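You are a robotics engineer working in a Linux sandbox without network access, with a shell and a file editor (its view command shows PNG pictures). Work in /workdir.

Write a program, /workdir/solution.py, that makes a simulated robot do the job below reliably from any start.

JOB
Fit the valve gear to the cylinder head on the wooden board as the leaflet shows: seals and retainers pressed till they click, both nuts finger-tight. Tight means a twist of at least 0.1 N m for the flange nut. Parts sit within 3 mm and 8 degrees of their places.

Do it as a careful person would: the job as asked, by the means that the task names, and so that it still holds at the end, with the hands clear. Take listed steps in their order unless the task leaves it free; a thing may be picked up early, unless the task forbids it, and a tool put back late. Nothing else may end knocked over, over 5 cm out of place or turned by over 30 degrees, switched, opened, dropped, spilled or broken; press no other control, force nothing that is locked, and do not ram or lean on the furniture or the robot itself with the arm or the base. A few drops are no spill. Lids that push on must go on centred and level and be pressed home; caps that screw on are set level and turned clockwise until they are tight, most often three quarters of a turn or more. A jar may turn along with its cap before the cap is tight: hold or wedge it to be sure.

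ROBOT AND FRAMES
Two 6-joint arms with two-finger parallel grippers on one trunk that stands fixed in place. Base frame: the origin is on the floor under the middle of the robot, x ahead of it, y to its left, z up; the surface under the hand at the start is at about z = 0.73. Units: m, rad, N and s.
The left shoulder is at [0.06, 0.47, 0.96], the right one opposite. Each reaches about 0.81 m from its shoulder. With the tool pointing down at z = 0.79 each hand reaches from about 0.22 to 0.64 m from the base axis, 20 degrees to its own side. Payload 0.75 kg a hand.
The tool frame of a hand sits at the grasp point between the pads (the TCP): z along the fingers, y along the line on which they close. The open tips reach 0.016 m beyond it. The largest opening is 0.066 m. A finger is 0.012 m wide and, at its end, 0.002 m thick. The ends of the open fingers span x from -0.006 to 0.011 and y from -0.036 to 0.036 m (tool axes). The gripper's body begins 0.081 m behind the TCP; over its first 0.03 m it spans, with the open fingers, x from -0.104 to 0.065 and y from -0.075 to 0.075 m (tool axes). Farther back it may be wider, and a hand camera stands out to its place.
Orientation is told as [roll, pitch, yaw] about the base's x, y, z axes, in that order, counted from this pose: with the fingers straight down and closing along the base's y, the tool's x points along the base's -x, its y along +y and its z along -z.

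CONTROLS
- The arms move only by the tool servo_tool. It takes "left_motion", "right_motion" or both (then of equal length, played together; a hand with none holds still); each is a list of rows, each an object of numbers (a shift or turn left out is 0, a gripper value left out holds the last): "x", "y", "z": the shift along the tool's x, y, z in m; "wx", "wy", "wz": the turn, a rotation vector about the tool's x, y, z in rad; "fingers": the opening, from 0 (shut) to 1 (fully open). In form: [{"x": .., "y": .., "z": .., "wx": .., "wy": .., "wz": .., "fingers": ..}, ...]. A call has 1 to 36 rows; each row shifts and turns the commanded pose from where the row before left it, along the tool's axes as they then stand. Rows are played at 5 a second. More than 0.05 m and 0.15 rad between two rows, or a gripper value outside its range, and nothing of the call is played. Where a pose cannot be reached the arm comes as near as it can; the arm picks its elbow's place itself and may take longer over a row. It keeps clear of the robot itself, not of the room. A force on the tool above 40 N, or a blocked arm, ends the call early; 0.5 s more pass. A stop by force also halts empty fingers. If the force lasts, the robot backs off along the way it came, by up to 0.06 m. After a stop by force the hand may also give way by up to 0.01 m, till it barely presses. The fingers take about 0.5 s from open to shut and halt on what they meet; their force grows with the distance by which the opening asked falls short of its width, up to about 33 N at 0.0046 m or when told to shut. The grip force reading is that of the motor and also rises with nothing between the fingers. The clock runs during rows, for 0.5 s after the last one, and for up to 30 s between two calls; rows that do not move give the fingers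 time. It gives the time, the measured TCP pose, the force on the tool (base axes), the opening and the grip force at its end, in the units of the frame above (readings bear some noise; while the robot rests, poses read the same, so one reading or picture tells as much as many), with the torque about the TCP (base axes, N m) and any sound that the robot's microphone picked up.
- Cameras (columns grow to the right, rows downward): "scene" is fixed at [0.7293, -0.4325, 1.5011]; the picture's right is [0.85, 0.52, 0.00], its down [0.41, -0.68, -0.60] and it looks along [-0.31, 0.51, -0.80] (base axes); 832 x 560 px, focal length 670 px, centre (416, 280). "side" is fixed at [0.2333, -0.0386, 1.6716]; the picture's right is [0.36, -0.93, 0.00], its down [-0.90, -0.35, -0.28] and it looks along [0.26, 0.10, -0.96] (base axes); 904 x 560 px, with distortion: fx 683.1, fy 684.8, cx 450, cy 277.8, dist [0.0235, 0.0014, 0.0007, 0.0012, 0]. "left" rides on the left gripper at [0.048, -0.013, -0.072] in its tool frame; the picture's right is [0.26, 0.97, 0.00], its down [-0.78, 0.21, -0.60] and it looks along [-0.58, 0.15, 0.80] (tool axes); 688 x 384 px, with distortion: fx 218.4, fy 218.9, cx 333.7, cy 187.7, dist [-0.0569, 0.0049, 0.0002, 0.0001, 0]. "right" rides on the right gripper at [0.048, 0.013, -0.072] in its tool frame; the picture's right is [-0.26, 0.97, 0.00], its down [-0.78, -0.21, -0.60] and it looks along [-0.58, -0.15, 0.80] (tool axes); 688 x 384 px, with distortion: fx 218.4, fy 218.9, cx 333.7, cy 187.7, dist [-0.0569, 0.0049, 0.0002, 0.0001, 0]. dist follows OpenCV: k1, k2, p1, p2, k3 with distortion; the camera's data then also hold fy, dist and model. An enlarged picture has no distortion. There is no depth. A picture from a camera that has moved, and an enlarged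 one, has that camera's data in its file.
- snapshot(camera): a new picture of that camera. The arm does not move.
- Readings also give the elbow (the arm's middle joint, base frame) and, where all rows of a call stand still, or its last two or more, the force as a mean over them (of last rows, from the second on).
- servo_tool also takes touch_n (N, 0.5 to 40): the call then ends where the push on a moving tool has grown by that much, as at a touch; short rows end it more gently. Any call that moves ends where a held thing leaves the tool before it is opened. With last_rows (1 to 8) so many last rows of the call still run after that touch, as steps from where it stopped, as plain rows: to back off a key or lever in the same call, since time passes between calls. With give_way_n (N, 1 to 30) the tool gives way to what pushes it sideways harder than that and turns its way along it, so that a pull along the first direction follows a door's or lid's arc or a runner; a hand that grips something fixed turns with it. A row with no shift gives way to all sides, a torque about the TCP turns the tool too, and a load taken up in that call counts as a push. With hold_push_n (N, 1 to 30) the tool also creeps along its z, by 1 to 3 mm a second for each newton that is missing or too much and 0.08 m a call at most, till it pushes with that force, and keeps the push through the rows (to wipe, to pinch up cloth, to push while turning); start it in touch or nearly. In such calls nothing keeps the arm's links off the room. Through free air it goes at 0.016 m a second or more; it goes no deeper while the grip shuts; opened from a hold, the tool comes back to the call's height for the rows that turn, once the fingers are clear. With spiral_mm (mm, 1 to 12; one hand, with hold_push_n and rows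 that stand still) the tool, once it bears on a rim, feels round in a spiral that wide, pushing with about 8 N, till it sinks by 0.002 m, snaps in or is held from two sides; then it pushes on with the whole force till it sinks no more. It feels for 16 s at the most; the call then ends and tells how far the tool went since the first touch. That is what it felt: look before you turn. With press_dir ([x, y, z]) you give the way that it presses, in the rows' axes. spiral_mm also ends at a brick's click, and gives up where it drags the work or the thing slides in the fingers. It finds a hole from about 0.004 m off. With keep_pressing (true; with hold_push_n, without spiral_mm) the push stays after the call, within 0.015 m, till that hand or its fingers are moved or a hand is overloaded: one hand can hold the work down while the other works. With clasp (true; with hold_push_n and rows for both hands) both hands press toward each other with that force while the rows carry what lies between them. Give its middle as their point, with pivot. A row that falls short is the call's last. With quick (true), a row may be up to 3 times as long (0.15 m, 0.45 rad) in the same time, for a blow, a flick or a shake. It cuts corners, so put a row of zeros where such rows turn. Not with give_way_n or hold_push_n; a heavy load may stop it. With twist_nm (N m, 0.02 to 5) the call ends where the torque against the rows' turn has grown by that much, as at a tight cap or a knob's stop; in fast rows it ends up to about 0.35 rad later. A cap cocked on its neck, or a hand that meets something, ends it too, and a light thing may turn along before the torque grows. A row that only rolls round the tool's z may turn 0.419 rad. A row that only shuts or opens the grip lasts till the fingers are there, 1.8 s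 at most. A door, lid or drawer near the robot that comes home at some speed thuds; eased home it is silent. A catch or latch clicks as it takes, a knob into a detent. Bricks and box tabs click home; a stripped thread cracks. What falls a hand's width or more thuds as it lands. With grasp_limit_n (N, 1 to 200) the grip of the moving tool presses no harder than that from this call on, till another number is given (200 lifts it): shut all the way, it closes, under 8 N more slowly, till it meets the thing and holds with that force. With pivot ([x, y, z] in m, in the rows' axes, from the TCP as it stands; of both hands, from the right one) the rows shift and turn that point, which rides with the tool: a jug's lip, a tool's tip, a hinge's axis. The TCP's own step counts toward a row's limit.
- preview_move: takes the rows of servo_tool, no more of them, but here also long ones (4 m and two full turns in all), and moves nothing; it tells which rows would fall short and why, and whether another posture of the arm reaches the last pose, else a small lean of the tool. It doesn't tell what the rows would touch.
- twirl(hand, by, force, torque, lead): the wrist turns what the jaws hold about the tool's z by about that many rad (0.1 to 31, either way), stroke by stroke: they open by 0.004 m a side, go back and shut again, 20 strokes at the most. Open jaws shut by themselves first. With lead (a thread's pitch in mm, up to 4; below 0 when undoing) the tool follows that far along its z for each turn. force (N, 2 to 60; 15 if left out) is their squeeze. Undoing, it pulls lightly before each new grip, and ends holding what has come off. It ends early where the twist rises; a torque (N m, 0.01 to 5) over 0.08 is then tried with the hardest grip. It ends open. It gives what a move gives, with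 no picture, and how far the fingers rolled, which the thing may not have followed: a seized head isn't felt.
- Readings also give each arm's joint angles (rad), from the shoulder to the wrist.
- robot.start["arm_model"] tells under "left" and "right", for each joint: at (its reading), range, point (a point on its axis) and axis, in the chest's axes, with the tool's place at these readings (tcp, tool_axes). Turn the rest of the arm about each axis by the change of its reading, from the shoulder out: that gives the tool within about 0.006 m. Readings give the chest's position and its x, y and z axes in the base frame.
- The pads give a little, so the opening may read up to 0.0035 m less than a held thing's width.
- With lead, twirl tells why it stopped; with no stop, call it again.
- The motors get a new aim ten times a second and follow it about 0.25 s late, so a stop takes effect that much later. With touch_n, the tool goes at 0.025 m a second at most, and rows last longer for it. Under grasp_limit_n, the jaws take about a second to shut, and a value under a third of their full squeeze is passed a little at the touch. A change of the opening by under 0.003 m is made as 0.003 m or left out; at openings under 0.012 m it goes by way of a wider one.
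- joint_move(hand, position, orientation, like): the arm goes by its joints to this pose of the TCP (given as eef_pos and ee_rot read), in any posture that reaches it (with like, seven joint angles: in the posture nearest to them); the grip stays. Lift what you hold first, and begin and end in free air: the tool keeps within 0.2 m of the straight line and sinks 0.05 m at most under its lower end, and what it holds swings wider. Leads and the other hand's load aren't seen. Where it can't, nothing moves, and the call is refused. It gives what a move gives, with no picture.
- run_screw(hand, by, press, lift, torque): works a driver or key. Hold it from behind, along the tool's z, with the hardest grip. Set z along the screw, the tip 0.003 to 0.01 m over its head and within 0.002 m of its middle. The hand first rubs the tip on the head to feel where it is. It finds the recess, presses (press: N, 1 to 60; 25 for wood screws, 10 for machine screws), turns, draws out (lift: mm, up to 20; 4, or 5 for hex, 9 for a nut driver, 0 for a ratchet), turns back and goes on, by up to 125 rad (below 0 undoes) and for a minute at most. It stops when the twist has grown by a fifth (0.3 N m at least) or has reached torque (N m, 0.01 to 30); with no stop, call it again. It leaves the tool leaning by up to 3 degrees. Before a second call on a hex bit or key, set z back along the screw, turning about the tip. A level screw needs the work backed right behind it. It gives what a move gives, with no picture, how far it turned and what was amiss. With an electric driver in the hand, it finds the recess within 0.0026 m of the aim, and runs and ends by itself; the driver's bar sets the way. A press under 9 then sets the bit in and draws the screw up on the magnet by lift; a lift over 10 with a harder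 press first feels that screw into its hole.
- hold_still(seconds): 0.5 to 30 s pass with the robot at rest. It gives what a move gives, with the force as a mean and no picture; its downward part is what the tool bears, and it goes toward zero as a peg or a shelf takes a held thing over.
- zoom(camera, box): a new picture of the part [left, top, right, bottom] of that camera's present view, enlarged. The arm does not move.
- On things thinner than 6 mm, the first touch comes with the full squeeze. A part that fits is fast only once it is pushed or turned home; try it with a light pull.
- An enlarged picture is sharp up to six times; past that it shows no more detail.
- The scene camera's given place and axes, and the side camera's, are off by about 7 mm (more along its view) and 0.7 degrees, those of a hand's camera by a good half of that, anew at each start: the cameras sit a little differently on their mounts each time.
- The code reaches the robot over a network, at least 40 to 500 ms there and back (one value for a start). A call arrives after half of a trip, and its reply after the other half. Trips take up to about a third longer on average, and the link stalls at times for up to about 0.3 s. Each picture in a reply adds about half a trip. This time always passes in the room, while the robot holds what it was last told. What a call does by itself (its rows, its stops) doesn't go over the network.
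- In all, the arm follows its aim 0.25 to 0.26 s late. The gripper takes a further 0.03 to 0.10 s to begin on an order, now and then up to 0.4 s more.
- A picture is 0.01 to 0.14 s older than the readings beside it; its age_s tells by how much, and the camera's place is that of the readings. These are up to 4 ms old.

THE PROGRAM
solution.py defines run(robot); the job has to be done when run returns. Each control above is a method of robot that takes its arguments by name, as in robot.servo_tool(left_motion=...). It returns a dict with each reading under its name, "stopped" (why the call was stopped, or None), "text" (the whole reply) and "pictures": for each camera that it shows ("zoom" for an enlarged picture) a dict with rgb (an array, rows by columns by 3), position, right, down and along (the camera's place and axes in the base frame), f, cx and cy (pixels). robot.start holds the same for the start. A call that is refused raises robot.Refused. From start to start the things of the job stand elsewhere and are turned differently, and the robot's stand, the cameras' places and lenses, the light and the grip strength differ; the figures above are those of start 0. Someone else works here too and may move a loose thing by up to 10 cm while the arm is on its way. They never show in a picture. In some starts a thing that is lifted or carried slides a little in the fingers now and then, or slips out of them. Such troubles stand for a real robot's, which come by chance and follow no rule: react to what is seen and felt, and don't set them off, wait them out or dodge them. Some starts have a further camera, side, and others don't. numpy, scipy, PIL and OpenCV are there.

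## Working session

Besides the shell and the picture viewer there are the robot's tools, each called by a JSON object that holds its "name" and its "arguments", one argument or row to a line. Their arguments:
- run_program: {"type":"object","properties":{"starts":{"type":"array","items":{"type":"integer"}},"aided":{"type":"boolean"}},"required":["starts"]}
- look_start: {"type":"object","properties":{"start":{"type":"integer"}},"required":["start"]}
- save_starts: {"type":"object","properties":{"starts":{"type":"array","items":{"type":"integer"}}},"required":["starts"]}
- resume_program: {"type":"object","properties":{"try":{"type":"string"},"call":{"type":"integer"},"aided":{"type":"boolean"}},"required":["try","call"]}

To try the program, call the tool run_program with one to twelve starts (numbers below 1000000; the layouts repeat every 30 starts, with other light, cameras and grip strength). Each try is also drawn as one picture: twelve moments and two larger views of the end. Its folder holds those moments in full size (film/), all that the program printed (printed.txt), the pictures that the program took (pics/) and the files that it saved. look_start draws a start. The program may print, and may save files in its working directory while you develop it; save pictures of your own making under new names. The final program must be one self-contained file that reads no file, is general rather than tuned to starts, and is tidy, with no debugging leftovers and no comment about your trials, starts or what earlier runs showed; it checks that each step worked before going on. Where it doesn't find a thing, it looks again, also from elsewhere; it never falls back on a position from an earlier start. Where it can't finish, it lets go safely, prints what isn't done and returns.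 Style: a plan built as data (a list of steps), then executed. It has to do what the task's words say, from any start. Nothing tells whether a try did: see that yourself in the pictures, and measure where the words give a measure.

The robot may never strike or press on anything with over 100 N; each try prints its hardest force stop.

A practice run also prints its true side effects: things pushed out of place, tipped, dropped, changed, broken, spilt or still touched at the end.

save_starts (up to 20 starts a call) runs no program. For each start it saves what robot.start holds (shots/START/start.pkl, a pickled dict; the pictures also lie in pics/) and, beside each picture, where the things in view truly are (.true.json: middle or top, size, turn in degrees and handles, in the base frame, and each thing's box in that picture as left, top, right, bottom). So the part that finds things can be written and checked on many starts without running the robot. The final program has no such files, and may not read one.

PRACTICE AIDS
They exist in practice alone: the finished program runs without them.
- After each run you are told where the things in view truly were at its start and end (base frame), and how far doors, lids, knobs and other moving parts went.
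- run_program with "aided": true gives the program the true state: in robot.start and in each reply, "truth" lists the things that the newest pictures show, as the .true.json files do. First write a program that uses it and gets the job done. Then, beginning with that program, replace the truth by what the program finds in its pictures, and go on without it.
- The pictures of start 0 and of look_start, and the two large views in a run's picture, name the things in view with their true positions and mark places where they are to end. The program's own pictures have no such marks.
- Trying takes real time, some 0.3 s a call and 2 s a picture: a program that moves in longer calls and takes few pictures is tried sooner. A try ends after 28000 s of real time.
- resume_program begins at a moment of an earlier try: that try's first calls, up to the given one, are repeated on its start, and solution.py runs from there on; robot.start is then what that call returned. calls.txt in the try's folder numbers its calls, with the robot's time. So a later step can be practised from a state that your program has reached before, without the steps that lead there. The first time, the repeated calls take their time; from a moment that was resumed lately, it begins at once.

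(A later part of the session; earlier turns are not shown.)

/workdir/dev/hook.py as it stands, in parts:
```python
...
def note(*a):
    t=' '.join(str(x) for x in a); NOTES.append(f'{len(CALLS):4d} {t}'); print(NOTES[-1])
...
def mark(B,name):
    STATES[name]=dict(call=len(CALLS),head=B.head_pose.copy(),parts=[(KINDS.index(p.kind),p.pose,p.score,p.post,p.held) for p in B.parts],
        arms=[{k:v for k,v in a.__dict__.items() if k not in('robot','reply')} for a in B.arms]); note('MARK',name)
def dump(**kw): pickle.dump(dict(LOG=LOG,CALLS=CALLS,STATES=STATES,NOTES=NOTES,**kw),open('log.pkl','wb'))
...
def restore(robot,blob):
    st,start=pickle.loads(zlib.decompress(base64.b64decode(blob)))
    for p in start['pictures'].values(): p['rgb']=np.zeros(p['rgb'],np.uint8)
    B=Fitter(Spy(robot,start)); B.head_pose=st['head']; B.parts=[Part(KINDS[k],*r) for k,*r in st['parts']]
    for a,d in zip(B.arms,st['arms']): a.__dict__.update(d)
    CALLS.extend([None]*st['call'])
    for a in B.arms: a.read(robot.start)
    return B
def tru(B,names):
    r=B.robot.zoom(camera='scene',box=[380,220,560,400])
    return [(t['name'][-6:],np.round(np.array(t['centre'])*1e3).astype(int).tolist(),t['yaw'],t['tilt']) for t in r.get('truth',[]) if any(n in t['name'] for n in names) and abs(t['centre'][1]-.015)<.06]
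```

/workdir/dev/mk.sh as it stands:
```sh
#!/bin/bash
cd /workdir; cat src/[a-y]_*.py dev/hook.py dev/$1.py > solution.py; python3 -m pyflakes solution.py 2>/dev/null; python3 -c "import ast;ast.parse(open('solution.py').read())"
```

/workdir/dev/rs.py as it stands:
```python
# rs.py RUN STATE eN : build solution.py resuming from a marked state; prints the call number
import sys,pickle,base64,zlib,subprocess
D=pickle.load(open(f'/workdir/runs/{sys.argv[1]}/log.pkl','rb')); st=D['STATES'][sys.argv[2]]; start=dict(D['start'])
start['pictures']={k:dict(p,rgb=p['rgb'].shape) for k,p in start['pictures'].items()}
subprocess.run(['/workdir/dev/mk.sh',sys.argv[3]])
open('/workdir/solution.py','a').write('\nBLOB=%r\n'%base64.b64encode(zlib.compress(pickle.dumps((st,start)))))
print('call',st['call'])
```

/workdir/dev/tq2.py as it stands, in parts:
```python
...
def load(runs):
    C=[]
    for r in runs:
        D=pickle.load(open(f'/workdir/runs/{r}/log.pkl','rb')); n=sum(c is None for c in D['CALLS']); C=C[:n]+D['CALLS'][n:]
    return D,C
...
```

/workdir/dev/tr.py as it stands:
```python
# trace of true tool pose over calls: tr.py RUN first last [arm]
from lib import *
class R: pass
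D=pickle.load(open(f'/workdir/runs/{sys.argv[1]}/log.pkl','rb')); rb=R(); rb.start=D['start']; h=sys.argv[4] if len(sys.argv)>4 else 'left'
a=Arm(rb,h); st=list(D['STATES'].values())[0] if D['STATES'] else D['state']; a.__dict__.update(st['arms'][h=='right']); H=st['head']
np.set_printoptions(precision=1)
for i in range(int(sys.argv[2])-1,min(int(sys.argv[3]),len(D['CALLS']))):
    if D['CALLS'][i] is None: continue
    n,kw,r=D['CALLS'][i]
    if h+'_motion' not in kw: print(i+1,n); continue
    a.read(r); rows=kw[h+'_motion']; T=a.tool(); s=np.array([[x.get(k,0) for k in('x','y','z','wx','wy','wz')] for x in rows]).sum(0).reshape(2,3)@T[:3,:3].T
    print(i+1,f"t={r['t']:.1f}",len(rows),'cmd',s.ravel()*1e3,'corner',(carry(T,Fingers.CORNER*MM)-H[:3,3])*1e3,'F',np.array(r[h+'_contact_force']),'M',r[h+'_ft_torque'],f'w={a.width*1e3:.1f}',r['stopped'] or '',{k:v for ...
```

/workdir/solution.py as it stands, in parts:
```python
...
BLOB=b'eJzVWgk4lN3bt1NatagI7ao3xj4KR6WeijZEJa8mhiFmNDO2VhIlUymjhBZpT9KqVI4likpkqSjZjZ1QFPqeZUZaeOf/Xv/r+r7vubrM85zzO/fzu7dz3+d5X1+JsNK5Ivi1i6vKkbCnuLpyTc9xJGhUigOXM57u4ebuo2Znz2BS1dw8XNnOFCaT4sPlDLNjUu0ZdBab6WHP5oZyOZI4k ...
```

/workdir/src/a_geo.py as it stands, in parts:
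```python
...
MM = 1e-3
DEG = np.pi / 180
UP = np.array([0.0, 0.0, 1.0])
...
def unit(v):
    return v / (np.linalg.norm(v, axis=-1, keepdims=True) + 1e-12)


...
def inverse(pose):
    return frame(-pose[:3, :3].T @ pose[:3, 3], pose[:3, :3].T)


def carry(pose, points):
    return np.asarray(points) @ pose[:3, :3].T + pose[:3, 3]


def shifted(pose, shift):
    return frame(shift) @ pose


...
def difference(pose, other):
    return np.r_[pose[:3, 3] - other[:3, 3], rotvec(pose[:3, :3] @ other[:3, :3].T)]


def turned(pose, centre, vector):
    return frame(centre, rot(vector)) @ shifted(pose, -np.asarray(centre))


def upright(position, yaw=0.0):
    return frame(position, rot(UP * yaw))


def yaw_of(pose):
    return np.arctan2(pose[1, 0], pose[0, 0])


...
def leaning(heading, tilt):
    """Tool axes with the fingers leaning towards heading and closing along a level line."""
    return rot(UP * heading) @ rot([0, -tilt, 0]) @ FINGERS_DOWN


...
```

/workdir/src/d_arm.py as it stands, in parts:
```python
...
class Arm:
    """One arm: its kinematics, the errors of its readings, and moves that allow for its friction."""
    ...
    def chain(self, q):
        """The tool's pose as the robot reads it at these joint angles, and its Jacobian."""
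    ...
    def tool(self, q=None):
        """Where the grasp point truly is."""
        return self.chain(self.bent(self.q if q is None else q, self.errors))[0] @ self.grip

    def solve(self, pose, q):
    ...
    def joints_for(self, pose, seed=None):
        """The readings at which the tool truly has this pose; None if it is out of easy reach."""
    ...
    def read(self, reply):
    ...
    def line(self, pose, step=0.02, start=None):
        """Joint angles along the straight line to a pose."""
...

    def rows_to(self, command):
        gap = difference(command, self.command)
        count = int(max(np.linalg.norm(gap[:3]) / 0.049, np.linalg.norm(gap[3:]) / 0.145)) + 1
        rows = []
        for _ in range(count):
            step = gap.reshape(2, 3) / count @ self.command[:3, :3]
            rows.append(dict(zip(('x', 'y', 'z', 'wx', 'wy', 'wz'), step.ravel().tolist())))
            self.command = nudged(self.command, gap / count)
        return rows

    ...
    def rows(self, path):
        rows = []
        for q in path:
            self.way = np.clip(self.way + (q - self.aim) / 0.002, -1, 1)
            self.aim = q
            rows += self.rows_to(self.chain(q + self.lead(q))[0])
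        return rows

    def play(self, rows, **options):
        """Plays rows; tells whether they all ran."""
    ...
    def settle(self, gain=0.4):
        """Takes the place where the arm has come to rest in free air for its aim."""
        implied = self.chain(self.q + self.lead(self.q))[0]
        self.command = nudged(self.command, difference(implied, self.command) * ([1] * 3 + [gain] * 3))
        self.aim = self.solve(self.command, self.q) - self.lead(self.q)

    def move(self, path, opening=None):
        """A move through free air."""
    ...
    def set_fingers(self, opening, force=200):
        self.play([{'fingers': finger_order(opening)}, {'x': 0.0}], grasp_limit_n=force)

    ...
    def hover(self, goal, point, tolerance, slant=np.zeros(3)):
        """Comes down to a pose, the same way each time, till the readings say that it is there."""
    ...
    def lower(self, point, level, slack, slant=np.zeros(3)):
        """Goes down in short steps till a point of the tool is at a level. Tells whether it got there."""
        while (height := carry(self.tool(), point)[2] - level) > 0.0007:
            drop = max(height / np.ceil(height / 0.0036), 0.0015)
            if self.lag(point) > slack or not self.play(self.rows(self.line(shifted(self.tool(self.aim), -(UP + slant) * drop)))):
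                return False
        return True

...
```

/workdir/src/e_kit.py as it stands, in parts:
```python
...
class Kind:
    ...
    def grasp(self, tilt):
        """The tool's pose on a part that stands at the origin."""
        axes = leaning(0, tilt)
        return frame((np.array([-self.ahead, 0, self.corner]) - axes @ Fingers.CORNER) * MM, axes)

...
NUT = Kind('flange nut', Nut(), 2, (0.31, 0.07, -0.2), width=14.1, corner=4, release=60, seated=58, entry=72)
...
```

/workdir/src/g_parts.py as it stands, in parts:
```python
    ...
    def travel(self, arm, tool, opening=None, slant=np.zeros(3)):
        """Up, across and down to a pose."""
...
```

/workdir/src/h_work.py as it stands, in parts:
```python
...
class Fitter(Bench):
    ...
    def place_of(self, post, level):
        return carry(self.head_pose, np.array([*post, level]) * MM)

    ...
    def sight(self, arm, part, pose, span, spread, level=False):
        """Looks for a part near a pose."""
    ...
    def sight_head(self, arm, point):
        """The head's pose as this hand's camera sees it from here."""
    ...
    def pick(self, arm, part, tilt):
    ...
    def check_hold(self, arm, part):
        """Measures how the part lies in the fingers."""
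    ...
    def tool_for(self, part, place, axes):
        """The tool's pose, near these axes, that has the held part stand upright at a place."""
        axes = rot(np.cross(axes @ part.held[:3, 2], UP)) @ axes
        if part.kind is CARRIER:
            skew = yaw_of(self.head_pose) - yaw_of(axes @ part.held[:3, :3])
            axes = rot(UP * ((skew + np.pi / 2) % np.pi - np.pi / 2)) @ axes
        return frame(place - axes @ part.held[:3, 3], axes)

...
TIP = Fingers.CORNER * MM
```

View /workdir/v/a.png

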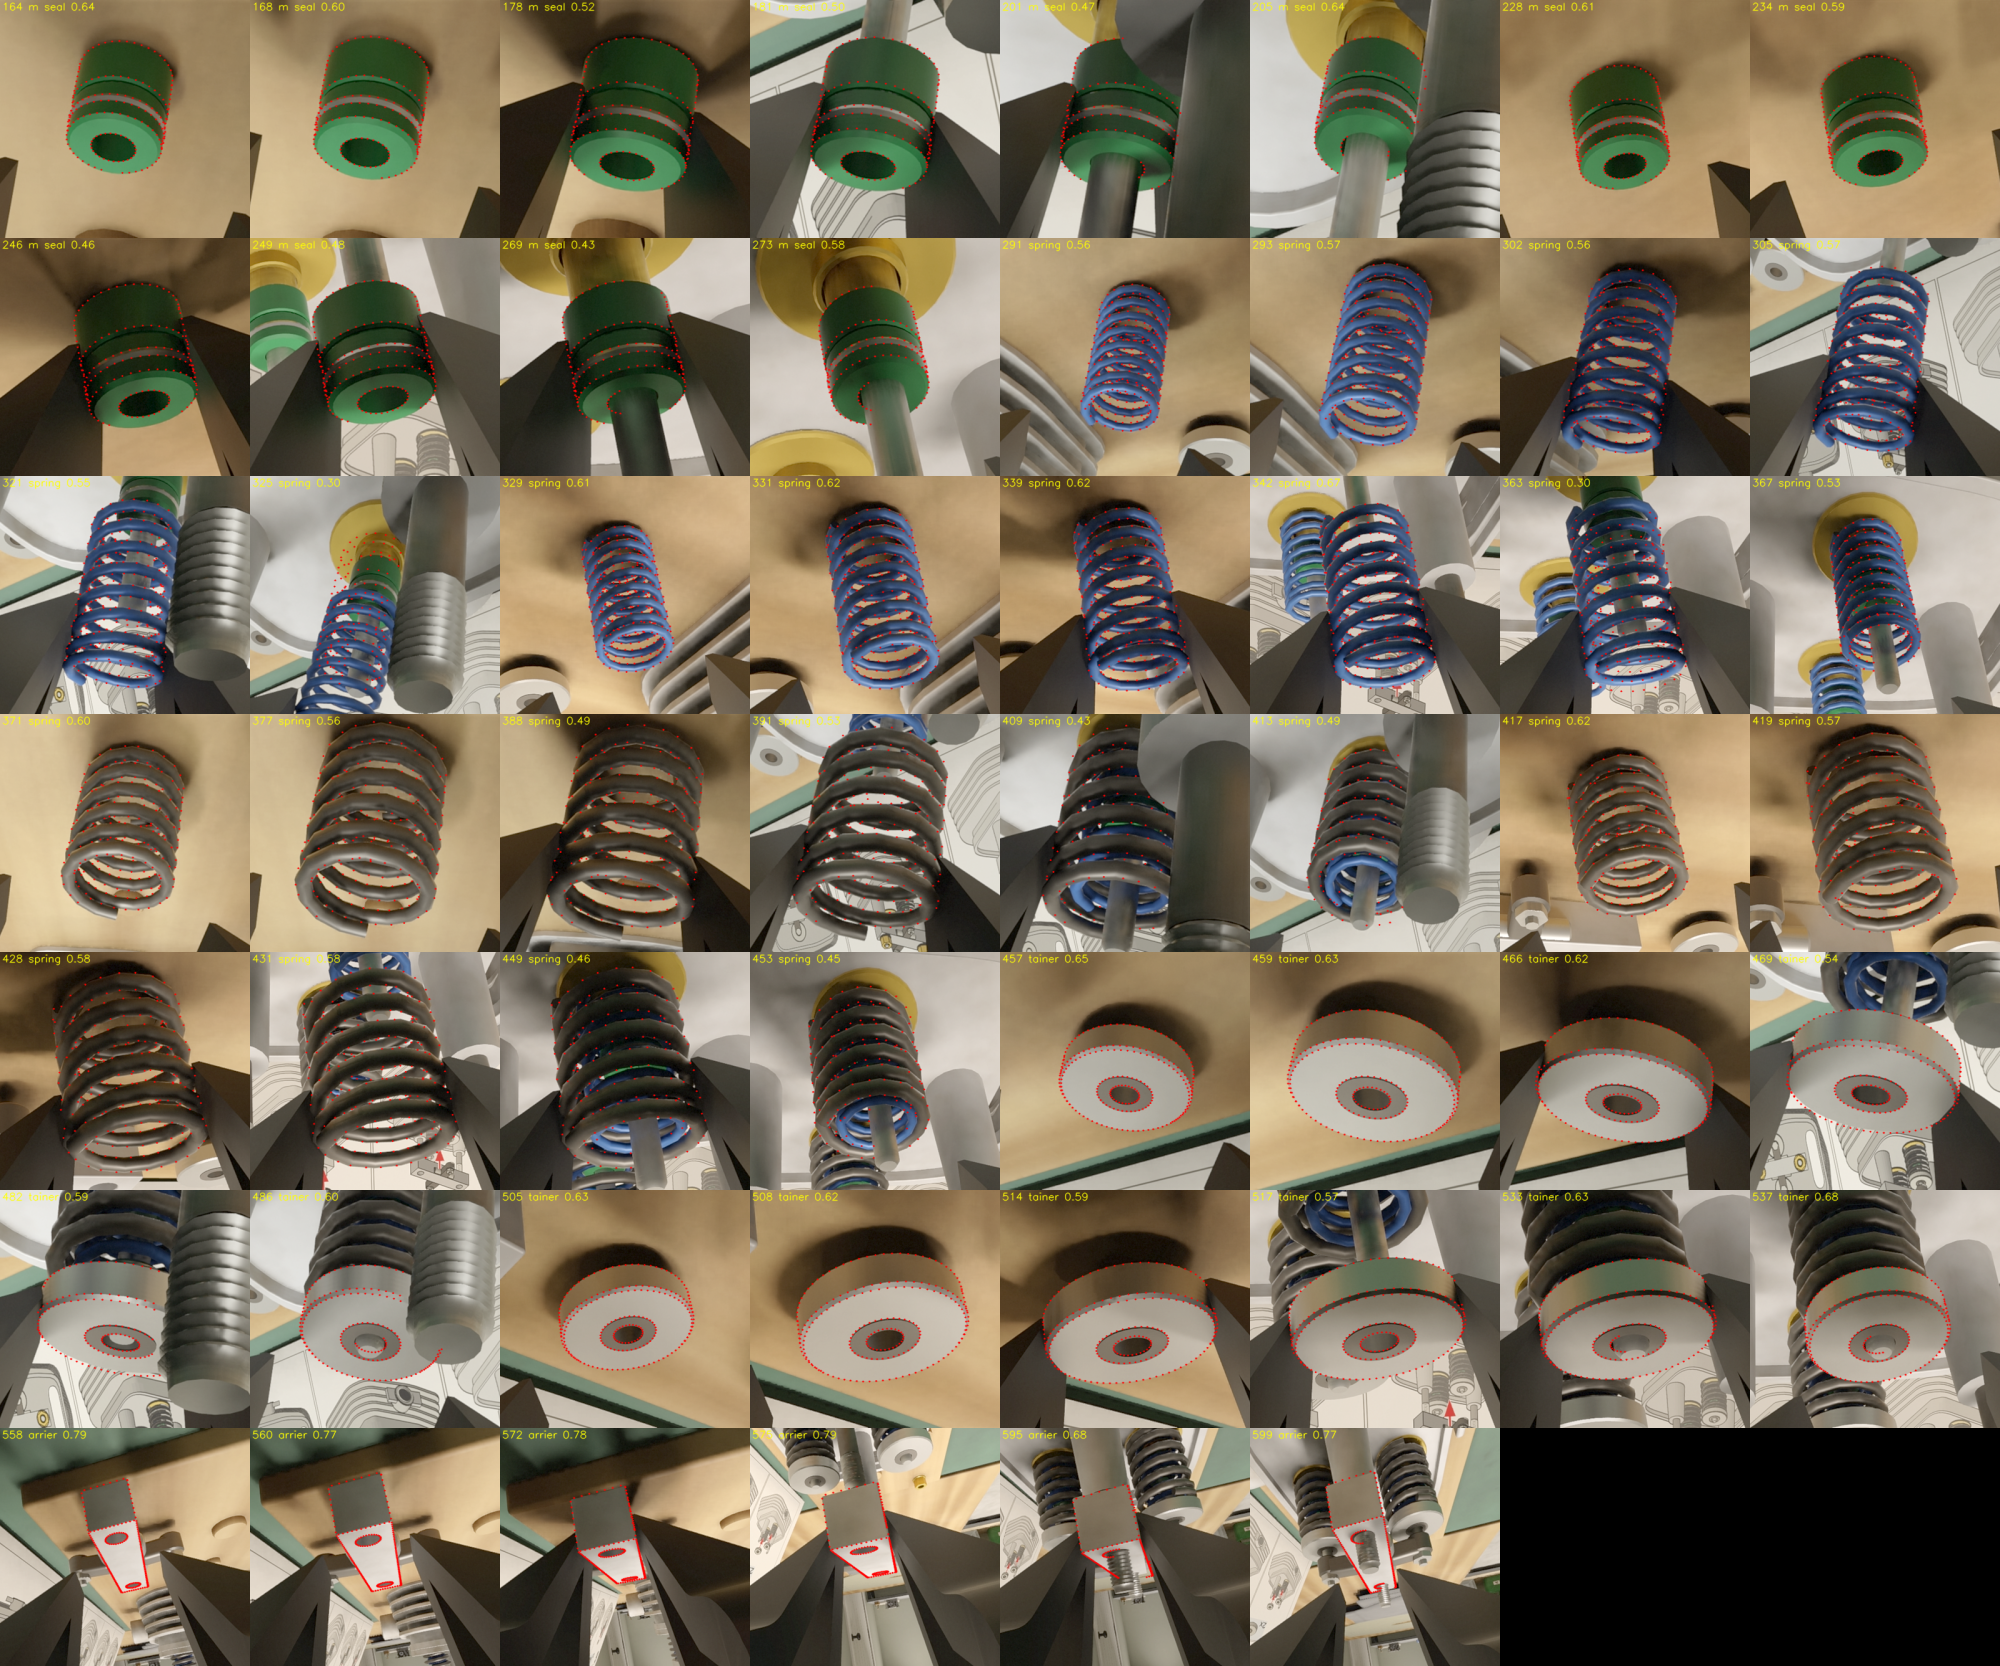

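```bash
cd /workdir; cat > dev/t27.py <<'E'
from lib import *
class R: pass
D=pickle.load(open(f'/workdir/runs/{sys.argv[1]}/log.pkl','rb')); rb=R(); rb.start=D['start']
np.set_printoptions(precision=2)
A={h:Arm(rb,h) for h in('left','right')}; prev={}; creep=[]; steps=[]; still=[]; last=None
for i,c in enumerate(D['CALLS']):
    if c is None: continue
    n,kw,r=c
    for h,a in A.items():
        q0=a.q.copy(); a.read(r); T,J=a.chain(a.q)
        if n=='zoom' and kw['camera']==h and last is not None:
            (creep if last[0]=='servo_tool' else still).append(np.r_[a.q-q0,J[:3]@(a.q-q0)]*1e3)
        if h+'_motion' in kw and len(kw[h+'_motion'])==1 and last and len(last[1].get(h+'_motion',[]))==1:
            x=kw[h+'_motion'][0]; s=(np.array([x.get(k,0) for k in('x','y','z','wx','wy','wz')]).reshape(2,3)@T[:3,:3].T).ravel()
            dq=np.linalg.solve(J,s); e=a.q-q0-dq; rad=unit((T[:3,3]-a.shoulder)*[1,1,0]); p=J[:3]@e
            steps.append(np.r_[i+1,dq*1e3,e*1e3,p@rad*1e3,p@np.cross(UP,rad)*1e3,p[2]*1e3])
    last=c
creep,still,steps=map(np.array,(creep,still,steps))
print('creep',creep.mean(0),creep.std(0)); print('still',still.mean(0),still.std(0))
ok=np.abs(steps[:,-1])<1.8; print('steps',len(steps),ok.sum(),steps[ok,7:].mean(0),steps[ok,7:].std(0))
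np.set_printoptions(precision=1)
for s in steps:
    if int(sys.argv[2])<=s[0]<=int(sys.argv[3]): print(int(s[0]),s[1:7],s[7:13],s[13:])
E
python3 dev/t27.py 021_start12 395 448
```

```text
Traceback (most recent call last):
  File "/workdir/dev/t27.py", line 10, in <module>
    q0=a.q.copy(); a.read(r); T,J=a.chain(a.q)
                   ~~~~~~^^^
  File "<string>", line 599, in read
  File "<string>", line 597, in field
KeyError: 'left_joint angles'
```

```bash
cd /workdir; python3 - <<'E'
import pickle
D=pickle.load(open('/workdir/runs/021_start12/log.pkl','rb'))
print([c[2] for c in D['CALLS'] if c and c[0]=='zoom'][3])
E
sed -i "s/        q0=a.q.copy(); a.read(r); T,J=a.chain(a.q)/        if n=='zoom': continue\n        q0=a.q.copy(); a.read(r); T,J=a.chain(a.q)/; s/^print('creep'.*//" dev/t27.py; python3 dev/t27.py 021_start12 395 448
```

```text
{'stopped': None, 'text': '5.93 times; it has an f, cx and cy of its own', '5.93 times; it has an f, cx and cy of its own': ''}
steps 135 107 [-0.09  0.38 -1.05  0.12  0.67  0.13  0.08 -0.02  0.11] [0.59 1.78 3.17 1.68 2.78 2.06 0.37 0.31 0.77]
395 [-0.   1.8  7.9  0.8 -9.6 -2. ] [ 0.6 -0.8  0.5 -0.7 -0.3  2. ] [ 0.  -0.3  0.4]
396 [-0.   2.   7.5  0.6 -9.5 -1.1] [-0.  -1.7  1.9 -0.7 -1.4  1.6] [0.  0.1 0.5]
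397 [-0.   2.2  7.4  0.6 -9.5 -1.1] [-0.2  0.9 -2.3 -0.8  2.7  0.9] [-0.1  0.2  0.1]
398 [-0.   2.5  6.9  0.6 -9.3 -1.1] [ 0.3  0.9  1.2 -0.5 -3.5  0.7] [ 0.3 -0.1 -0.7]
399 [-0.   2.5  6.6  0.6 -9.  -1. ] [ 0.3  0.2 -2.4 -0.6  2.   1. ] [ 0.1 -0.1  0.6]
400 [-0.   2.7  6.4  0.6 -9.  -1.1] [-0.1 -2.   3.5 -0.7 -0.7  1.4] [-0.4  0.2  0. ]
401 [-0.   2.8  6.2  0.6 -9.  -1. ] [ 0.1  4.4 -5.  -0.7  4.   0.9] [-0.1  0.  -1.4]
402 [ 0.   2.9  5.3  0.6 -8.2 -1. ] [-0.  -2.4  2.9  8.5 -3.1 -9. ] [ 0.2 -1.3  0.9]
403 [ 0.   3.2  5.4  0.7 -8.5 -1.1] [-0.  -0.3 -2.7 -1.   1.4  1.1] [0.4 0.2 1.1]
404 [ 0.   2.9  4.4  0.6 -7.2 -0.9] [ 0.2  1.6 -2.1 -0.6  0.3  0.9] [ 0.2 -0.1 -0.3]
405 [ 0.   2.9  4.1  0.6 -6.9 -0.9] [-0.3  0.6 -1.8  0.5  2.4  0.5] [-0.1  0.1  0.1]
406 [ 0.   3.   3.9  0.6 -6.9 -0.9] [-0.3  0.5 -0.9 -0.2 -0.2 -0.7] [0.2 0.2 0. ]
407 [ 0.   3.1  3.7  0.6 -6.8 -0.9] [ 0.3  0.8 -0.5 -0.5 -0.2  0.8] [ 0.1 -0.1 -0.3]
408 [ 0.   2.9  3.1  0.5 -5.9 -0.8] [ 0.2  0.5  0.4 -0.5 -0.8  0.7] [-0.  -0.  -0.4]
422 [-0.1  9.9 -6.8 -0.8 -3.   0.6] [-0.4 -0.4  0.7  0.9 -0.6 -0.2] [-0.1 -0.2  0.1]
423 [-0.1  9.9 -7.  -0.7 -2.9  0.6] [ 0.2  1.8 -2.9  0.7  1.9 -0.5] [ 0.4  0.1 -0.2]
424 [-0.1  9.7 -6.9 -0.7 -2.8  0.5] [-0.5 -1.1  1.7  0.6 -1.2 -0.7] [-0.2 -0.2  0.2]
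425 [-0.1 10.  -7.2 -0.7 -2.7  0.5] [ 0.3 -0.1  0.1  0.7  0.7 -0.4] [-0.1  0.2 -0. ]
426 [-0.1  9.9 -7.3 -0.6 -2.6  0.5] [ 0.   1.3 -0.8  0.8 -0.3 -0.5] [ 0.1  0.1 -0.5]
436 [ 0.   2.2  6.8 -1.7 -8.6  3.2] [-0.4 -1.4  0.8  0.8  0.6  0.2] [-0.2 -0.2  0.5]
437 [-0.   2.4  6.7 -1.7 -8.6  3.3] [ 0.3  4.1 -6.5 -0.1  4.  -1.9] [ 0.3  0.  -0.6]
438 [ 0.   2.6  6.1 -1.7 -8.3  3.2] [-0.6 -1.8  6.   0.6 -5.6  2.6] [-0.1 -0.1 -0.7]
439 [ 0.   2.7  5.8 -1.6 -8.   3.1] [ 0.1  2.2 -3.9 -0.1  2.4 -2.1] [ 0.2 -0.  -0.1]
440 [ 0.   2.8  5.4 -1.7 -7.8  3.1] [ 0.1 -2.4  4.7 -0.5 -2.9 -0.7] [-0.3  0.1  0. ]
441 [-0.   2.9  5.3 -1.7 -7.7  3.1] [ 0.   0.9 -4.4 -0.3  4.9  0.6] [ 0.  -0.2  0.8]
442 [ 0.   3.2  5.1 -1.7 -7.9  3.1] [-0.9 -0.4 -0.5  1.8 -2.  -2.4] [ 0.5 -0.2  0.5]
443 [ 0.   3.5  4.8 -1.8 -7.8  3.2] [ 0.   0.3  8.2 -3.1 -5.2  6.1] [-0.9 -0.3 -2.8]
444 [ 0.   3.7  4.9 -1.9 -8.1  3.4] [ 0.   1.3 -4.8 -1.2  6.6  5.7] [-0.2 -0.4  0.5]
445 [-0.   3.   3.7 -1.5 -6.3  2.7] [ 0.  -1.2 -2.5 -2.3  0.4  0.4] [ 0.7 -0.3  1.9]
446 [-0.   3.8  4.3 -1.8 -7.6  3.2] [-0.5  3.4 -4.3  1.5  3.4 -2.9] [-0.  -0.2 -0.9]
447 [-0.   3.3  3.5 -1.6 -6.5  2.8] [ 0.2 -0.1 -3.5 -0.5 -0.2  0.4] [0.9 0.1 1.4]
448 [-0.   2.5  2.5 -1.2 -4.8  2. ] [-0.5  1.9  3.3  0.6  0.1 -0.2] [-1.  -0.3 -2.5]
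```

```bash
cd /workdir; cat > dev/e15.py <<'E'
def arc(arm,centre,start,angle,drop,seed=None):
    n=int(abs(angle)/(6*DEG))+1; path=[]; q=seed
    for s in np.arange(1,n+1)/n:
        q=arm.joints_for(shifted(turned(start,centre,UP*angle*s),-UP*drop*s),q); path.append(q)
    return path
def run(robot):
    B=restore(robot,BLOB)
    for a in B.arms: a.settle(1)
    try:
        arm=B.arms[0]; post=(0.,32.); tilt=35*DEG; h0,h1=10*DEG,-110*DEG
        part=[p for p in B.parts if p.kind is NUT and p.pose[1,3]>0][0]
        B.pick(arm,part,tilt); axes=leaning(h0,tilt); kind=NUT
        B.travel(arm,B.tool_for(part,B.place_of(post,78),axes)); B.check_hold(arm,part); head=B.sight_head(arm,B.place_of(post,60))
        foot=part.held[:3,3]; arm.hover(B.tool_for(part,carry(head,np.array([*post,76])*MM),axes),foot,.0006)
        done=arm.lower(foot,head[2,3]+.059,.005)
        def state(t): note(t,carry(inverse(head)@arm.tool(),foot)*1e3,'yaw',round(yaw_of(arm.tool()@part.held)/DEG,1),'lag',difference(arm.tool(),arm.tool(arm.aim))*1e3,arm.reply['left_ft_torque'],arm.width,tru(B,['nut','head']))
        state('down'); B.check_hold(arm,part); mark(B,'on')
        for stroke in range(3):
            centre=carry(head,np.array([*post,60])*MM)
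            for k in range(4):
                arm.play(arm.rows(arc(arm,centre,arm.tool(arm.aim),-30*DEG,.0002))+[{'x':0.}]); state('turn')
            B.check_hold(arm,part)
            part.pose=arm.tool()@part.held; arm.set_fingers(.026); state('open'); part.held=None; arm.settle()
            part.pose=upright(part.pose[:3,3],yaw_of(part.pose))
            goal=upright(part.pose[:3,3],h0)@NUT.grasp(tilt)
            path=arm.line(shifted(arm.tool(arm.aim),UP*.012)); path+=arc(arm,centre,arm.tool(path[-1]),120*DEG,0,path[-1]); arm.move(path+arm.line(shifted(goal,UP*.004),.004,path[-1]))
            head=B.sight_head(arm,centre)
            s,pose=B.sight(arm,part,part.pose,.003,[.001,.001,.002,.02,.02,.3]); note('nut',round(s,2),(inverse(head)@pose)[:3,3]*1e3,yaw_of(pose)/DEG)
            h=h0+(yaw_of(pose)+30*DEG-h0+30*DEG)%(60*DEG)-30*DEG; note('heading',h/DEG)
            goal=upright(pose[:3,3],h)@NUT.grasp(tilt); arm.hover(shifted(goal,UP*.004),TIP,.001); arm.lower(TIP,carry(goal,TIP)[2],.006)
            arm.set_fingers(0); part.held=inverse(arm.tool())@pose; B.check_hold(arm,part); foot=part.held[:3,3]; state('shut')
        mark(B,'end')
    finally: dump(start=B.robot.start)
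E
python3 dev/rs.py 021_start12 end e15
```

```text
call 601
```

{"name": "resume_program", "arguments": {
  "try": "021_start12",
  "call": 601,
  "aided": true
}}

```text
start 12: the program crashed; ended at 1008 s after 33 calls; force stops 0; side effects: gear nut0 is still touched; picture: runs/022_start12/film.png
truly, at the start (base frame, m): spring seat middle [0.479, 0.127, 0.752], turned -90.0 degrees; inner valve spring middle [0.536, 0.127, 0.759], turned -90.0 degrees; outer valve spring middle [0.536, 0.18, 0.759], turned -90.0 degrees; spring seat middle [0.479, -0.097, 0.752], turned -90.0 degrees; inner valve spring middle [0.536, -0.097, 0.759], turned -90.0 degrees; outer valve spring middle [0.536, -0.15, 0.759], turned -90.0 degrees; rocker carrier middle [0.595, -0.168, 0.751], turned -90.0 degrees; stem seal middle [0.479, 0.175, 0.748], turned -90.0 degrees; spring retainer middle [0.597, 0.123, 0.748], turned -90.0 degrees; flange nut middle [0.479, 0.22, 0.748], turned -90.0 degrees; stem seal middle [0.479, -0.145, 0.748], turned -90.0 degrees; spring retainer middle [0.597, -0.093, 0.748], turned -90.0 degrees; flange nut middle [0.479, -0.19, 0.748], turned -90.0 degrees; lapped cylinder head middle [0.54, 0.016, 0.806], turned -90.0 degrees; parts board middle [0.539, 0.015, 0.742], turned -90.0 degrees; float bowl middle [0.482, -0.27, 0.752], turned -90.0 degrees
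truly, at the end (base frame, m): spring seat middle [0.566, 0.014, 0.8], turned -47.0 degrees; inner valve spring middle [0.566, 0.014, 0.817], turned -90.0 degrees; outer valve spring middle [0.565, 0.013, 0.817], turned -39.0 degrees; spring seat middle [0.518, 0.014, 0.8], turned -131.0 degrees; inner valve spring middle [0.518, 0.014, 0.817], turned -115.0 degrees; outer valve spring middle [0.518, 0.013, 0.817], turned -92.0 degrees; rocker carrier middle [0.543, 0.015, 0.847], turned -90.0 degrees; stem seal middle [0.566, 0.014, 0.814], turned -41.0 degrees; spring retainer middle [0.566, 0.014, 0.835], turned -93.0 degrees; flange nut middle [0.542, 0.046, 0.869], turned -170.0 degrees; stem seal middle [0.518, 0.014, 0.814], turned -49.0 degrees; spring retainer middle [0.518, 0.014, 0.835], turned -115.0 degrees; flange nut middle [0.48, -0.19, 0.748], turned -90.0 degrees; lapped cylinder head middle [0.544, 0.015, 0.806], turned -90.0 degrees; parts board middle [0.54, 0.015, 0.742], turned -90.0 degrees; leaflet middle [0.743, 0.006, 0.863], turned -89.0 degrees
 603 see 0.71 [  0.6   0.4   0.3  -0.6   0.2 -68. ]
 603   hover [-7.5 -3.7  8.8]
 604   hover [-0.5  0.3 -0.7]
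 605 see 0.68 [ 0.   0.1  0.2 -0.1  0.4 -0.1]
 605   hover [-0.6 -0.  -0.5]
 610   at [0.4 0.  0.4 1.1 7.3 0.4]
 612 hold 0.64 0.0133 [ 9.   0.  19.9] [-0.4 -0.3 -0.1 -0.4  1.6 -3.4]
 615 hold 0.62 0.0133 [ 8.9  0.  20. ] [-0.1  0.   0.1 -0.1 -0.8 -0.3]
 616 head 0.64 [ 2.5 -0.2  0.1  1.2 -0.3 -5.1]
 616   hover [-4.3 -1.3 -3.6]
 617   hover [-0.3  0.5 -1. ]
 618   hover [-0.6  1.   0.9]
 619   hover [ 0.1  0.3 -2.4]
 620   hover [ 0.2 -1.3  3.4]
 627 down [ 0.8 32.2 65.3] yaw 39.9 lag [ 0.   0.1  5.2  4.3 -7.7 -3.5] [0.25, 0.36, 0.22] 0.0133 [('ge nut', [542, 47, 870], -80.0, 0), ('r head', [543, 16, 806], -90.0, 0)]
 628 hold 0.64 0.0133 [ 8.9  0.  20. ] [ 0.   0.  -0.   1.2  7.6 -0.3]
 628 MARK on
 630 turn [ 0.6 31.9 65.4] yaw 9.9 lag [-0.1  0.3  5.6 -3.5 -4.5 -3. ] [0.4, 0.02, 0.14] 0.0133 [('ge nut', [542, 47, 870], -110.0, 0), ('r head', [543, 16, 806], -90.0, 0)]
 632 turn [ 0.5 31.7 65.1] yaw -20.2 lag [ 0.1  0.3  5.5 -5.7 -3.4 -4.5] [-0.09, -0.38, 0.06] 0.0133 [('ge nut', [542, 46, 869], -140.0, 0), ('r head', [543, 15, 806], -90.0, 0)]
 634 turn [ 0.8 31.7 65. ] yaw -49.9 lag [ 0.6  0.4  5.6 -7.  -6.2  1. ] [0.07, -0.23, 0.17] 0.0133 [('ge nut', [542, 46, 869], -170.0, 0), ('r head', [544, 15, 806], -90.0, 0)]
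Traceback (most recent call last):
  File "solution.py", line 1282, in run
    arm.play(arm.rows(arc(arm,centre,arm.tool(arm.aim),-30*DEG,.0002))+[{'x':0.}]); state('turn')
             ~~~~~~~~^^^^^^^^^^^^^^^^^^^^^^^^^^^^^^^^^^^^^^^^^^^^^^^^^
  File "solution.py", line 652, in rows
    self.way = np.clip(self.way + (q - self.aim) / 0.002, -1, 1)
                                   ~~^~~~~~~~~~
TypeError: unsupported operand type(s) for -: 'NoneType' and 'float'
```

```bash
cd /workdir; python3 - <<'E'
s=open('src/d_arm.py').read()
s=s.replace('''    def rows_to(self''','''    def arc(self, centre, angle, step):
        """Joint angles along a turn of the tool about an upright line."""
        count, origin, path = int(np.ceil(abs(angle) / step)), self.tool(self.aim), [self.aim]
        for share in np.arange(1, count + 1) / count:
            path += self.line(turned(origin, centre, UP * angle * share), start=path[-1])[-1:]
        return path[1:]

    def rows_to(self''')
open('src/d_arm.py','w').write(s)
E
cat > dev/e16.py <<'E'
def run(robot):
    B=restore(robot,BLOB); arm=B.arms[0]; post=(0.,32.); tilt=35*DEG
    part=[p for p in B.parts if p.held is not None][0]
    try:
        head=B.sight_head(arm,B.place_of(post,60))
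        arm.play(arm.rows(arm.arc(carry(head,np.array([*post,60])*MM),-20*DEG,3*DEG)))
        for stroke in range(45):
            y0=yaw_of(arm.tool()@part.held); centre=(arm.tool()@part.held)[:3,3]
            free=arm.play(arm.rows(arm.arc(centre,-60*DEG,3*DEG))+[{'x':0.}],twist_nm=0.25)
            pose=arm.tool()@part.held; dy=(yaw_of(pose)-y0+np.pi)%(2*np.pi)-np.pi
            note('turn',stroke,free,round(dy/DEG,1),(inverse(head)@pose)[:3,3]*1e3,arm.reply['left_ft_torque'][2],round(arm.width*1e3,1),tru(B,['nut','head']) if stroke%3==0 or not free else '')
            if stroke==24: mark(B,'s24')
            arm.set_fingers(.026); arm.settle(); part.held=None; part.pose=upright(np.r_[carry(head,np.array([*post,60])*MM)[:2],pose[2,3]],yaw_of(pose))
            arm.move(arm.arc(centre,-dy,6*DEG))
            if stroke%6==0 or not free:
                head=B.sight_head(arm,centre)
                s,pose=B.sight(arm,part,part.pose,.002,[.001,.001,.002,.02,.02,.3]); note('nut',round(s,2),(inverse(head)@pose)[:3,3]*1e3,difference(pose,part.pose)[2::3]*1e3); part.pose=upright(pose[:3,3],yaw_of(pose))
            if not free and stroke>5: break
            h0=-10*DEG; h=h0+(yaw_of(part.pose)+30*DEG-h0+30*DEG)%(60*DEG)-30*DEG
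            goal=upright(part.pose[:3,3]+UP*.001,h)@NUT.grasp(tilt); arm.hover(goal,TIP,.0015)
            arm.set_fingers(0); arm.settle(); part.held=inverse(arm.tool())@part.pose
        mark(B,'end')
    finally: dump(start=B.robot.start)
E
python3 dev/rs.py 022_start12 on e16
```

```text
call 628
```

{"name": "resume_program", "arguments": {
  "try": "022_start12",
  "call": 628,
  "aided": true
}}

```text
start 12: the program ran to its end; ended at 1513 s after 204 calls; force stops 0; side effects: none; picture: runs/023_start12/film.png
truly, at the start (base frame, m): spring seat middle [0.479, 0.127, 0.752], turned -90.0 degrees; inner valve spring middle [0.536, 0.127, 0.759], turned -90.0 degrees; outer valve spring middle [0.536, 0.18, 0.759], turned -90.0 degrees; spring seat middle [0.479, -0.097, 0.752], turned -90.0 degrees; inner valve spring middle [0.536, -0.097, 0.759], turned -90.0 degrees; outer valve spring middle [0.536, -0.15, 0.759], turned -90.0 degrees; rocker carrier middle [0.595, -0.168, 0.751], turned -90.0 degrees; stem seal middle [0.479, 0.175, 0.748], turned -90.0 degrees; spring retainer middle [0.597, 0.123, 0.748], turned -90.0 degrees; flange nut middle [0.479, 0.22, 0.748], turned -90.0 degrees; stem seal middle [0.479, -0.145, 0.748], turned -90.0 degrees; spring retainer middle [0.597, -0.093, 0.748], turned -90.0 degrees; flange nut middle [0.479, -0.19, 0.748], turned -90.0 degrees; lapped cylinder head middle [0.54, 0.016, 0.806], turned -90.0 degrees; parts board middle [0.539, 0.015, 0.742], turned -90.0 degrees; float bowl middle [0.482, -0.27, 0.752], turned -90.0 degrees
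truly, at the end (base frame, m): spring seat middle [0.563, 0.02, 0.8], turned -43.0 degrees; outer valve spring middle [0.563, 0.018, 0.817], turned -35.0 degrees; spring seat middle [0.515, 0.016, 0.8], turned -127.0 degrees; inner valve spring middle [0.515, 0.016, 0.817], turned -114.0 degrees; outer valve spring middle [0.515, 0.015, 0.817], turned -88.0 degrees; rocker carrier middle [0.54, 0.018, 0.847], turned -86.0 degrees; spring retainer middle [0.563, 0.02, 0.835], turned -89.0 degrees; flange nut middle [0.537, 0.05, 0.862], turned -89.0 degrees; spring retainer middle [0.516, 0.017, 0.835], turned -111.0 degrees; flange nut middle [0.481, -0.191, 0.748], turned -90.0 degrees; lapped cylinder head middle [0.541, 0.02, 0.806], turned -86.0 degrees; parts board middle [0.541, 0.014, 0.742], turned -90.0 degrees; leaflet middle [0.743, 0.006, 0.863], turned -89.0 degrees; jet baffle middle [0.467, -0.34, 0.735], turned -90.0 degrees; float bowl middle [0.482, -0.27, 0.752], turned -90.0 degrees; bowl nut middle [0.527, -0.335, 0.737], turned -90.0 degrees
hover [-0.6 -1.1  0.4]
 748 turn 22 True -60.1 [-0.9 31.9 60.3] 0.12 13.3 
 750   hover [-0.  -2.5  0.8]
 751   hover [ 0.6 -0.1  0.4]
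 753 turn 23 True -60.3 [-1.3 32.5 60.2] 0.15 13.3 
 755   hover [-0.2 -1.2  1.1]
 758 turn 24 True -60.3 [-2.  32.1 60. ] 0.15 13.3 [('ge nut', [538, 50, 864], -164.0, 0), ('r head', [541, 19, 806], -87.0, 0)]
 758 MARK s24
 761 head 0.57 [ 0.9  2.8 -0.   0.7 -0.  53.3]
 762 nut 0.7 [ 0.1 32.  60.3] [0.2 9.2]
 762   hover [ 1.4 -5.   1. ]
 763   hover [ 0.5  0.3 -1.5]
 765 turn 25 True -60.3 [-0.3 32.2 60.4] 0.19 13.3 
 767   hover [ 0.2 -1.3  0. ]
 769 turn 26 True -60.1 [-0.2 32.4 60.2] 0.14 13.3 
 771   hover [ 0.1 -1.4  0.5]
 774 turn 27 True -60.3 [-0.3 31.9 60.1] 0.15 13.3 [('ge nut', [538, 50, 864], 16.0, 0), ('r head', [541, 19, 806], -87.0, 0)]
 776   hover [-0.1 -2.8  1.7]
 777   hover [ 0.   0.5 -0.7]
 779 turn 28 True -60.1 [-0.7 32.7 59.8] 0.17 13.3 
 781   hover [-0.2 -0.7  1. ]
 783 turn 29 True -60.3 [-0.5 31.9 59.6] 0.21 13.3 
 785   hover [ 0.2 -1.8  2. ]
 786   hover [-1.1  0.8 -1.5]
 789 turn 30 True -60.3 [-0.9 32.  59.3] 0.12 13.3 [('ge nut', [538, 50, 863], -165.0, 0), ('r head', [541, 19, 806], -86.0, 0)]
 792 head 0.58 [ 0.7  3.   0.2  0.2 -1.  65.5]
 793 nut 0.69 [ 0.5 31.9 59.2] [-0.  7.]
 793   hover [ 0.4 -1.7  0.3]
 794   hover [-0.2  0.5  0.7]
 796 turn 31 True -60.1 [-0.2 32.7 58.8] 0.12 13.3 
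 798   hover [ 0.9 -0.3  1.4]
 800 turn 32 True -60.3 [-0.3 32.6 58.4] 0.13 13.3 
 802   hover [ 0.  -0.9  2.2]
 803   hover [0.7 0.1 0.8]
 806 turn 33 True -60.2 [-0.4 32.7 57.9] 0.17 13.3 [('ge nut', [537, 50, 862], 15.0, 0), ('r head', [541, 19, 806], -86.0, 0)]
 808   hover [-0.9 -1.   0.8]
 810 turn 34 True -60.6 [-0.9 32.5 57.6] 0.11 13.3 
 812   hover [-1.2 -2.4  0.5]
 813   hover [ 0.3 -0.6  1.6]
 815 turn 35 True -59.4 [-0.8 30.9 57.4] 0.4 14.4 
 817   hover [0.9 0.4 1.5]
 820 turn 36 True -59.9 [-0.8 31.4 57.5] 0.43 14.4 [('ge nut', [537, 50, 862], -89.0, 0), ('r head', [541, 20, 806], -86.0, 0)]
 823 head 0.56 [ 0.2  3.6  0.  -0.6 -0.8 69.9]
 824 nut 0.66 [ 0.3 31.9 58.3] [  0.6 290.7]
 824   hover [ 1.5 -0.4  0.7]
 825   hover [ 0.4 -0.1  1. ]
 827 STOP stopped in row 4 (left hand): the torque grew by the amount asked; the commanded pose is now the measured one
 828 turn 37 False -6.0 [-0.2 31.9 58.3] -0.07 13.3 [('ge nut', [537, 50, 862], -89.0, 0), ('r head', [541, 20, 806], -86.0, 0)]
 831 head 0.62 [ 0.4  3.8 -0.1  0.8  0.8 67. ]
 832 nut 0.64 [ 0.1 32.  58.3] [ -0. 100.]
 832 MARK end
```

```bash
cd /workdir; grep "turn\|head " runs/023_start12/printed.txt | cut -c1-150 | awk 'NR<8 || /ge nut/' | head -16; python3 dev/tr.py 023_start12 810 828 left | cut -c1-200
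```

```text
 629 head 0.67 [ 2.8 -0.2 -0.3  0.9  0.3 -5. ]
 632 turn 0 True -59.9 [ 0.3 31.9 65.6] 0.13 13.3 [('ge nut', [542, 46, 869], -160.0, 0), ('r head', [543, 15, 806], -90.0, 0)]
 635 head 0.64 [ 3.1 -0.5  0.2  0.1  0.  -4.6]
 639 turn 1 True -60.2 [-0.7 32.4 65.5] 0.16 13.3 
 643 turn 2 True -60.1 [-0.5 31.8 65.3] 0.15 13.3 
 649 turn 3 True -60.1 [-0.6 32.3 65.1] 0.09 13.3 [('ge nut', [541, 47, 869], 20.0, 0), ('r head', [543, 16, 806], -90.0, 0)]
 653 turn 4 True -59.9 [-0.9 32.  64.9] 0.11 13.3 
 663 turn 6 True -60.1 [-0.4 32.4 64.3] 0.13 13.3 [('ge nut', [542, 47, 868], -161.0, 0), ('r head', [544, 16, 806], -90.0, 0)]
 680 turn 9 True -60.2 [-1.  32.1 63.6] 0.13 13.3 [('ge nut', [541, 47, 868], 19.0, 0), ('r head', [543, 16, 806], -89.0, 0)]
 695 turn 12 True -60.4 [-1.8 31.9 63.2] 0.16 13.3 [('ge nut', [541, 48, 867], -161.0, 0), ('r head', [543, 17, 806], -89.0, 0)]
 712 turn 15 True -60.3 [-1.3 32.2 62.4] 0.16 13.3 [('ge nut', [540, 48, 866], 18.0, 0), ('r head', [542, 17, 806], -88.0, 0)]
 727 turn 18 True -60.6 [-1.4 32.3 61.5] 0.16 13.3 [('ge nut', [539, 48, 866], -163.0, 0), ('r head', [542, 18, 806], -88.0, 0)]
 744 turn 21 True -60.0 [-1.2 32.4 60.5] 0.15 13.3 [('ge nut', [539, 49, 865], 17.0, 0), ('r head', [542, 18, 806], -88.0, 0)]
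 758 turn 24 True -60.3 [-2.  32.1 60. ] 0.15 13.3 [('ge nut', [538, 50, 864], -164.0, 0), ('r head', [541, 19, 806], -87.0, 0)]
 774 turn 27 True -60.3 [-0.3 31.9 60.1] 0.15 13.3 [('ge nut', [538, 50, 864], 16.0, 0), ('r head', [541, 19, 806], -87.0, 0)]
 789 turn 30 True -60.3 [-0.9 32.  59.3] 0.12 13.3 [('ge nut', [538, 50, 863], -165.0, 0), ('r head', [541, 19, 806], -86.0, 0)]
810 t=1470.0 21 cmd [    5.8     3.1    -5.     22.7    33.3 -1043.9] corner [-2.3 37.2 63.4] F [-20.3  16.    1.1] M [-0.05, -0.35, 0.11] w=13.3  {'twist_nm': 0.25} 
811 t=1472.0 2 cmd [0. 0. 0. 0. 0. 0.] corner [-2.4 37.6 63.4] F [-8.3  5.  -1.1] M [-0.19, -0.24, 0.14] w=26.1  {'grasp_limit_n': 200} 
812 t=1475.1 12 cmd [   1.    -7.7    5.2   22.6  -19.  1054.9] corner [-4.7 33.2 63.3] F [-10.9  13.6   0.6] M [-0.27, -0.07, -0.13] w=26.1   
813 t=1477.2 7 cmd [ -1.6   4.6  -5.5   7.    6.3 -31.6] corner [-3.2 34.9 64.4] F [ 2.4 -3.4  4.4] M [0.25, 0.23, 0.1] w=26.1   
814 t=1478.5 2 cmd [0. 0. 0. 0. 0. 0.] corner [-2.5 35.9 64. ] F [-2.9  3.8  5.8] M [0.04, 0.09, 0.04] w=13.3  {'grasp_limit_n': 200} 
815 t=1484.9 21 cmd [    5.      0.4    -0.1     5.7    21.9 -1041.5] corner [-1.8 35.1 63.8] F [-18.4  10.9   0. ] M [-0.08, -0.35, 0.4] w=14.4  {'twist_nm': 0.25} 
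816 t=1487.0 2 cmd [0. 0. 0. 0. 0. 0.] corner [-1.8 35.4 63.8] F [-8.7  5.5 -1.3] M [-0.18, -0.22, 0.12] w=25.7  {'grasp_limit_n': 200} 
817 t=1489.9 11 cmd [   0.9   -5.4    5.    15.4  -23.2 1033. ] corner [-2.6 35.9 64.2] F [-12.2  14.4   0.4] M [-0.3, -0.08, -0.12] w=25.7   
818 t=1491.2 2 cmd [0. 0. 0. 0. 0. 0.] corner [-2.5 35.8 64.1] F [-12.7  15.6  -0.3] M [-0.31, -0.06, -0.11] w=14.4  {'grasp_limit_n': 200} 
819 t=1497.7 21 cmd [    5.3     2.9    -5.1    11.8    19.7 -1043.8] corner [-2.  35.6 64.2] F [-18.4  12.6  -0.2] M [-0.06, -0.34, 0.43] w=14.4  {'twist_nm': 0.25} 
820 zoom
821 t=1500.0 2 cmd [0. 0. 0. 0. 0. 0.] corner [-1.9 36.  64.1] F [-8.6  5.9 -1.6] M [-0.2, -0.23, 0.14] w=25.7  {'grasp_limit_n': 200} 
822 t=1502.9 11 cmd [   0.7   -6.2    5.    11.5  -25.7 1041.8] corner [-2.2 35.4 63.9] F [-12.5  15.3  -0.2] M [-0.23, -0.13, -0.14] w=25.7   
823 zoom
824 zoom
825 t=1506.2 9 cmd [ -2.9   1.2  -4.   13.1   3.3 310.8] corner [-3.4 35.3 64.3] F [ 2.7 -4.8  4.8] M [0.24, 0.2, 0.2] w=25.7   
826 t=1507.4 2 cmd [0. 0. 0. 0. 0. 0.] corner [-3.5 35.6 63.6] F [-6.5  9.1  4.1] M [-0.12, -0.04, -0.07] w=13.3  {'grasp_limit_n': 200} 
827 t=1509.1 21 cmd [    0.7     3.8    -0.2   -38.8    21.9 -1046.3] corner [-3.9 35.8 63.6] F [-10.4  13.4  -5.5] M [-0.25, -0.15, -0.07] w=13.3 stopped in row 4 (left hand): the torque grew by the 
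828 zoom
```

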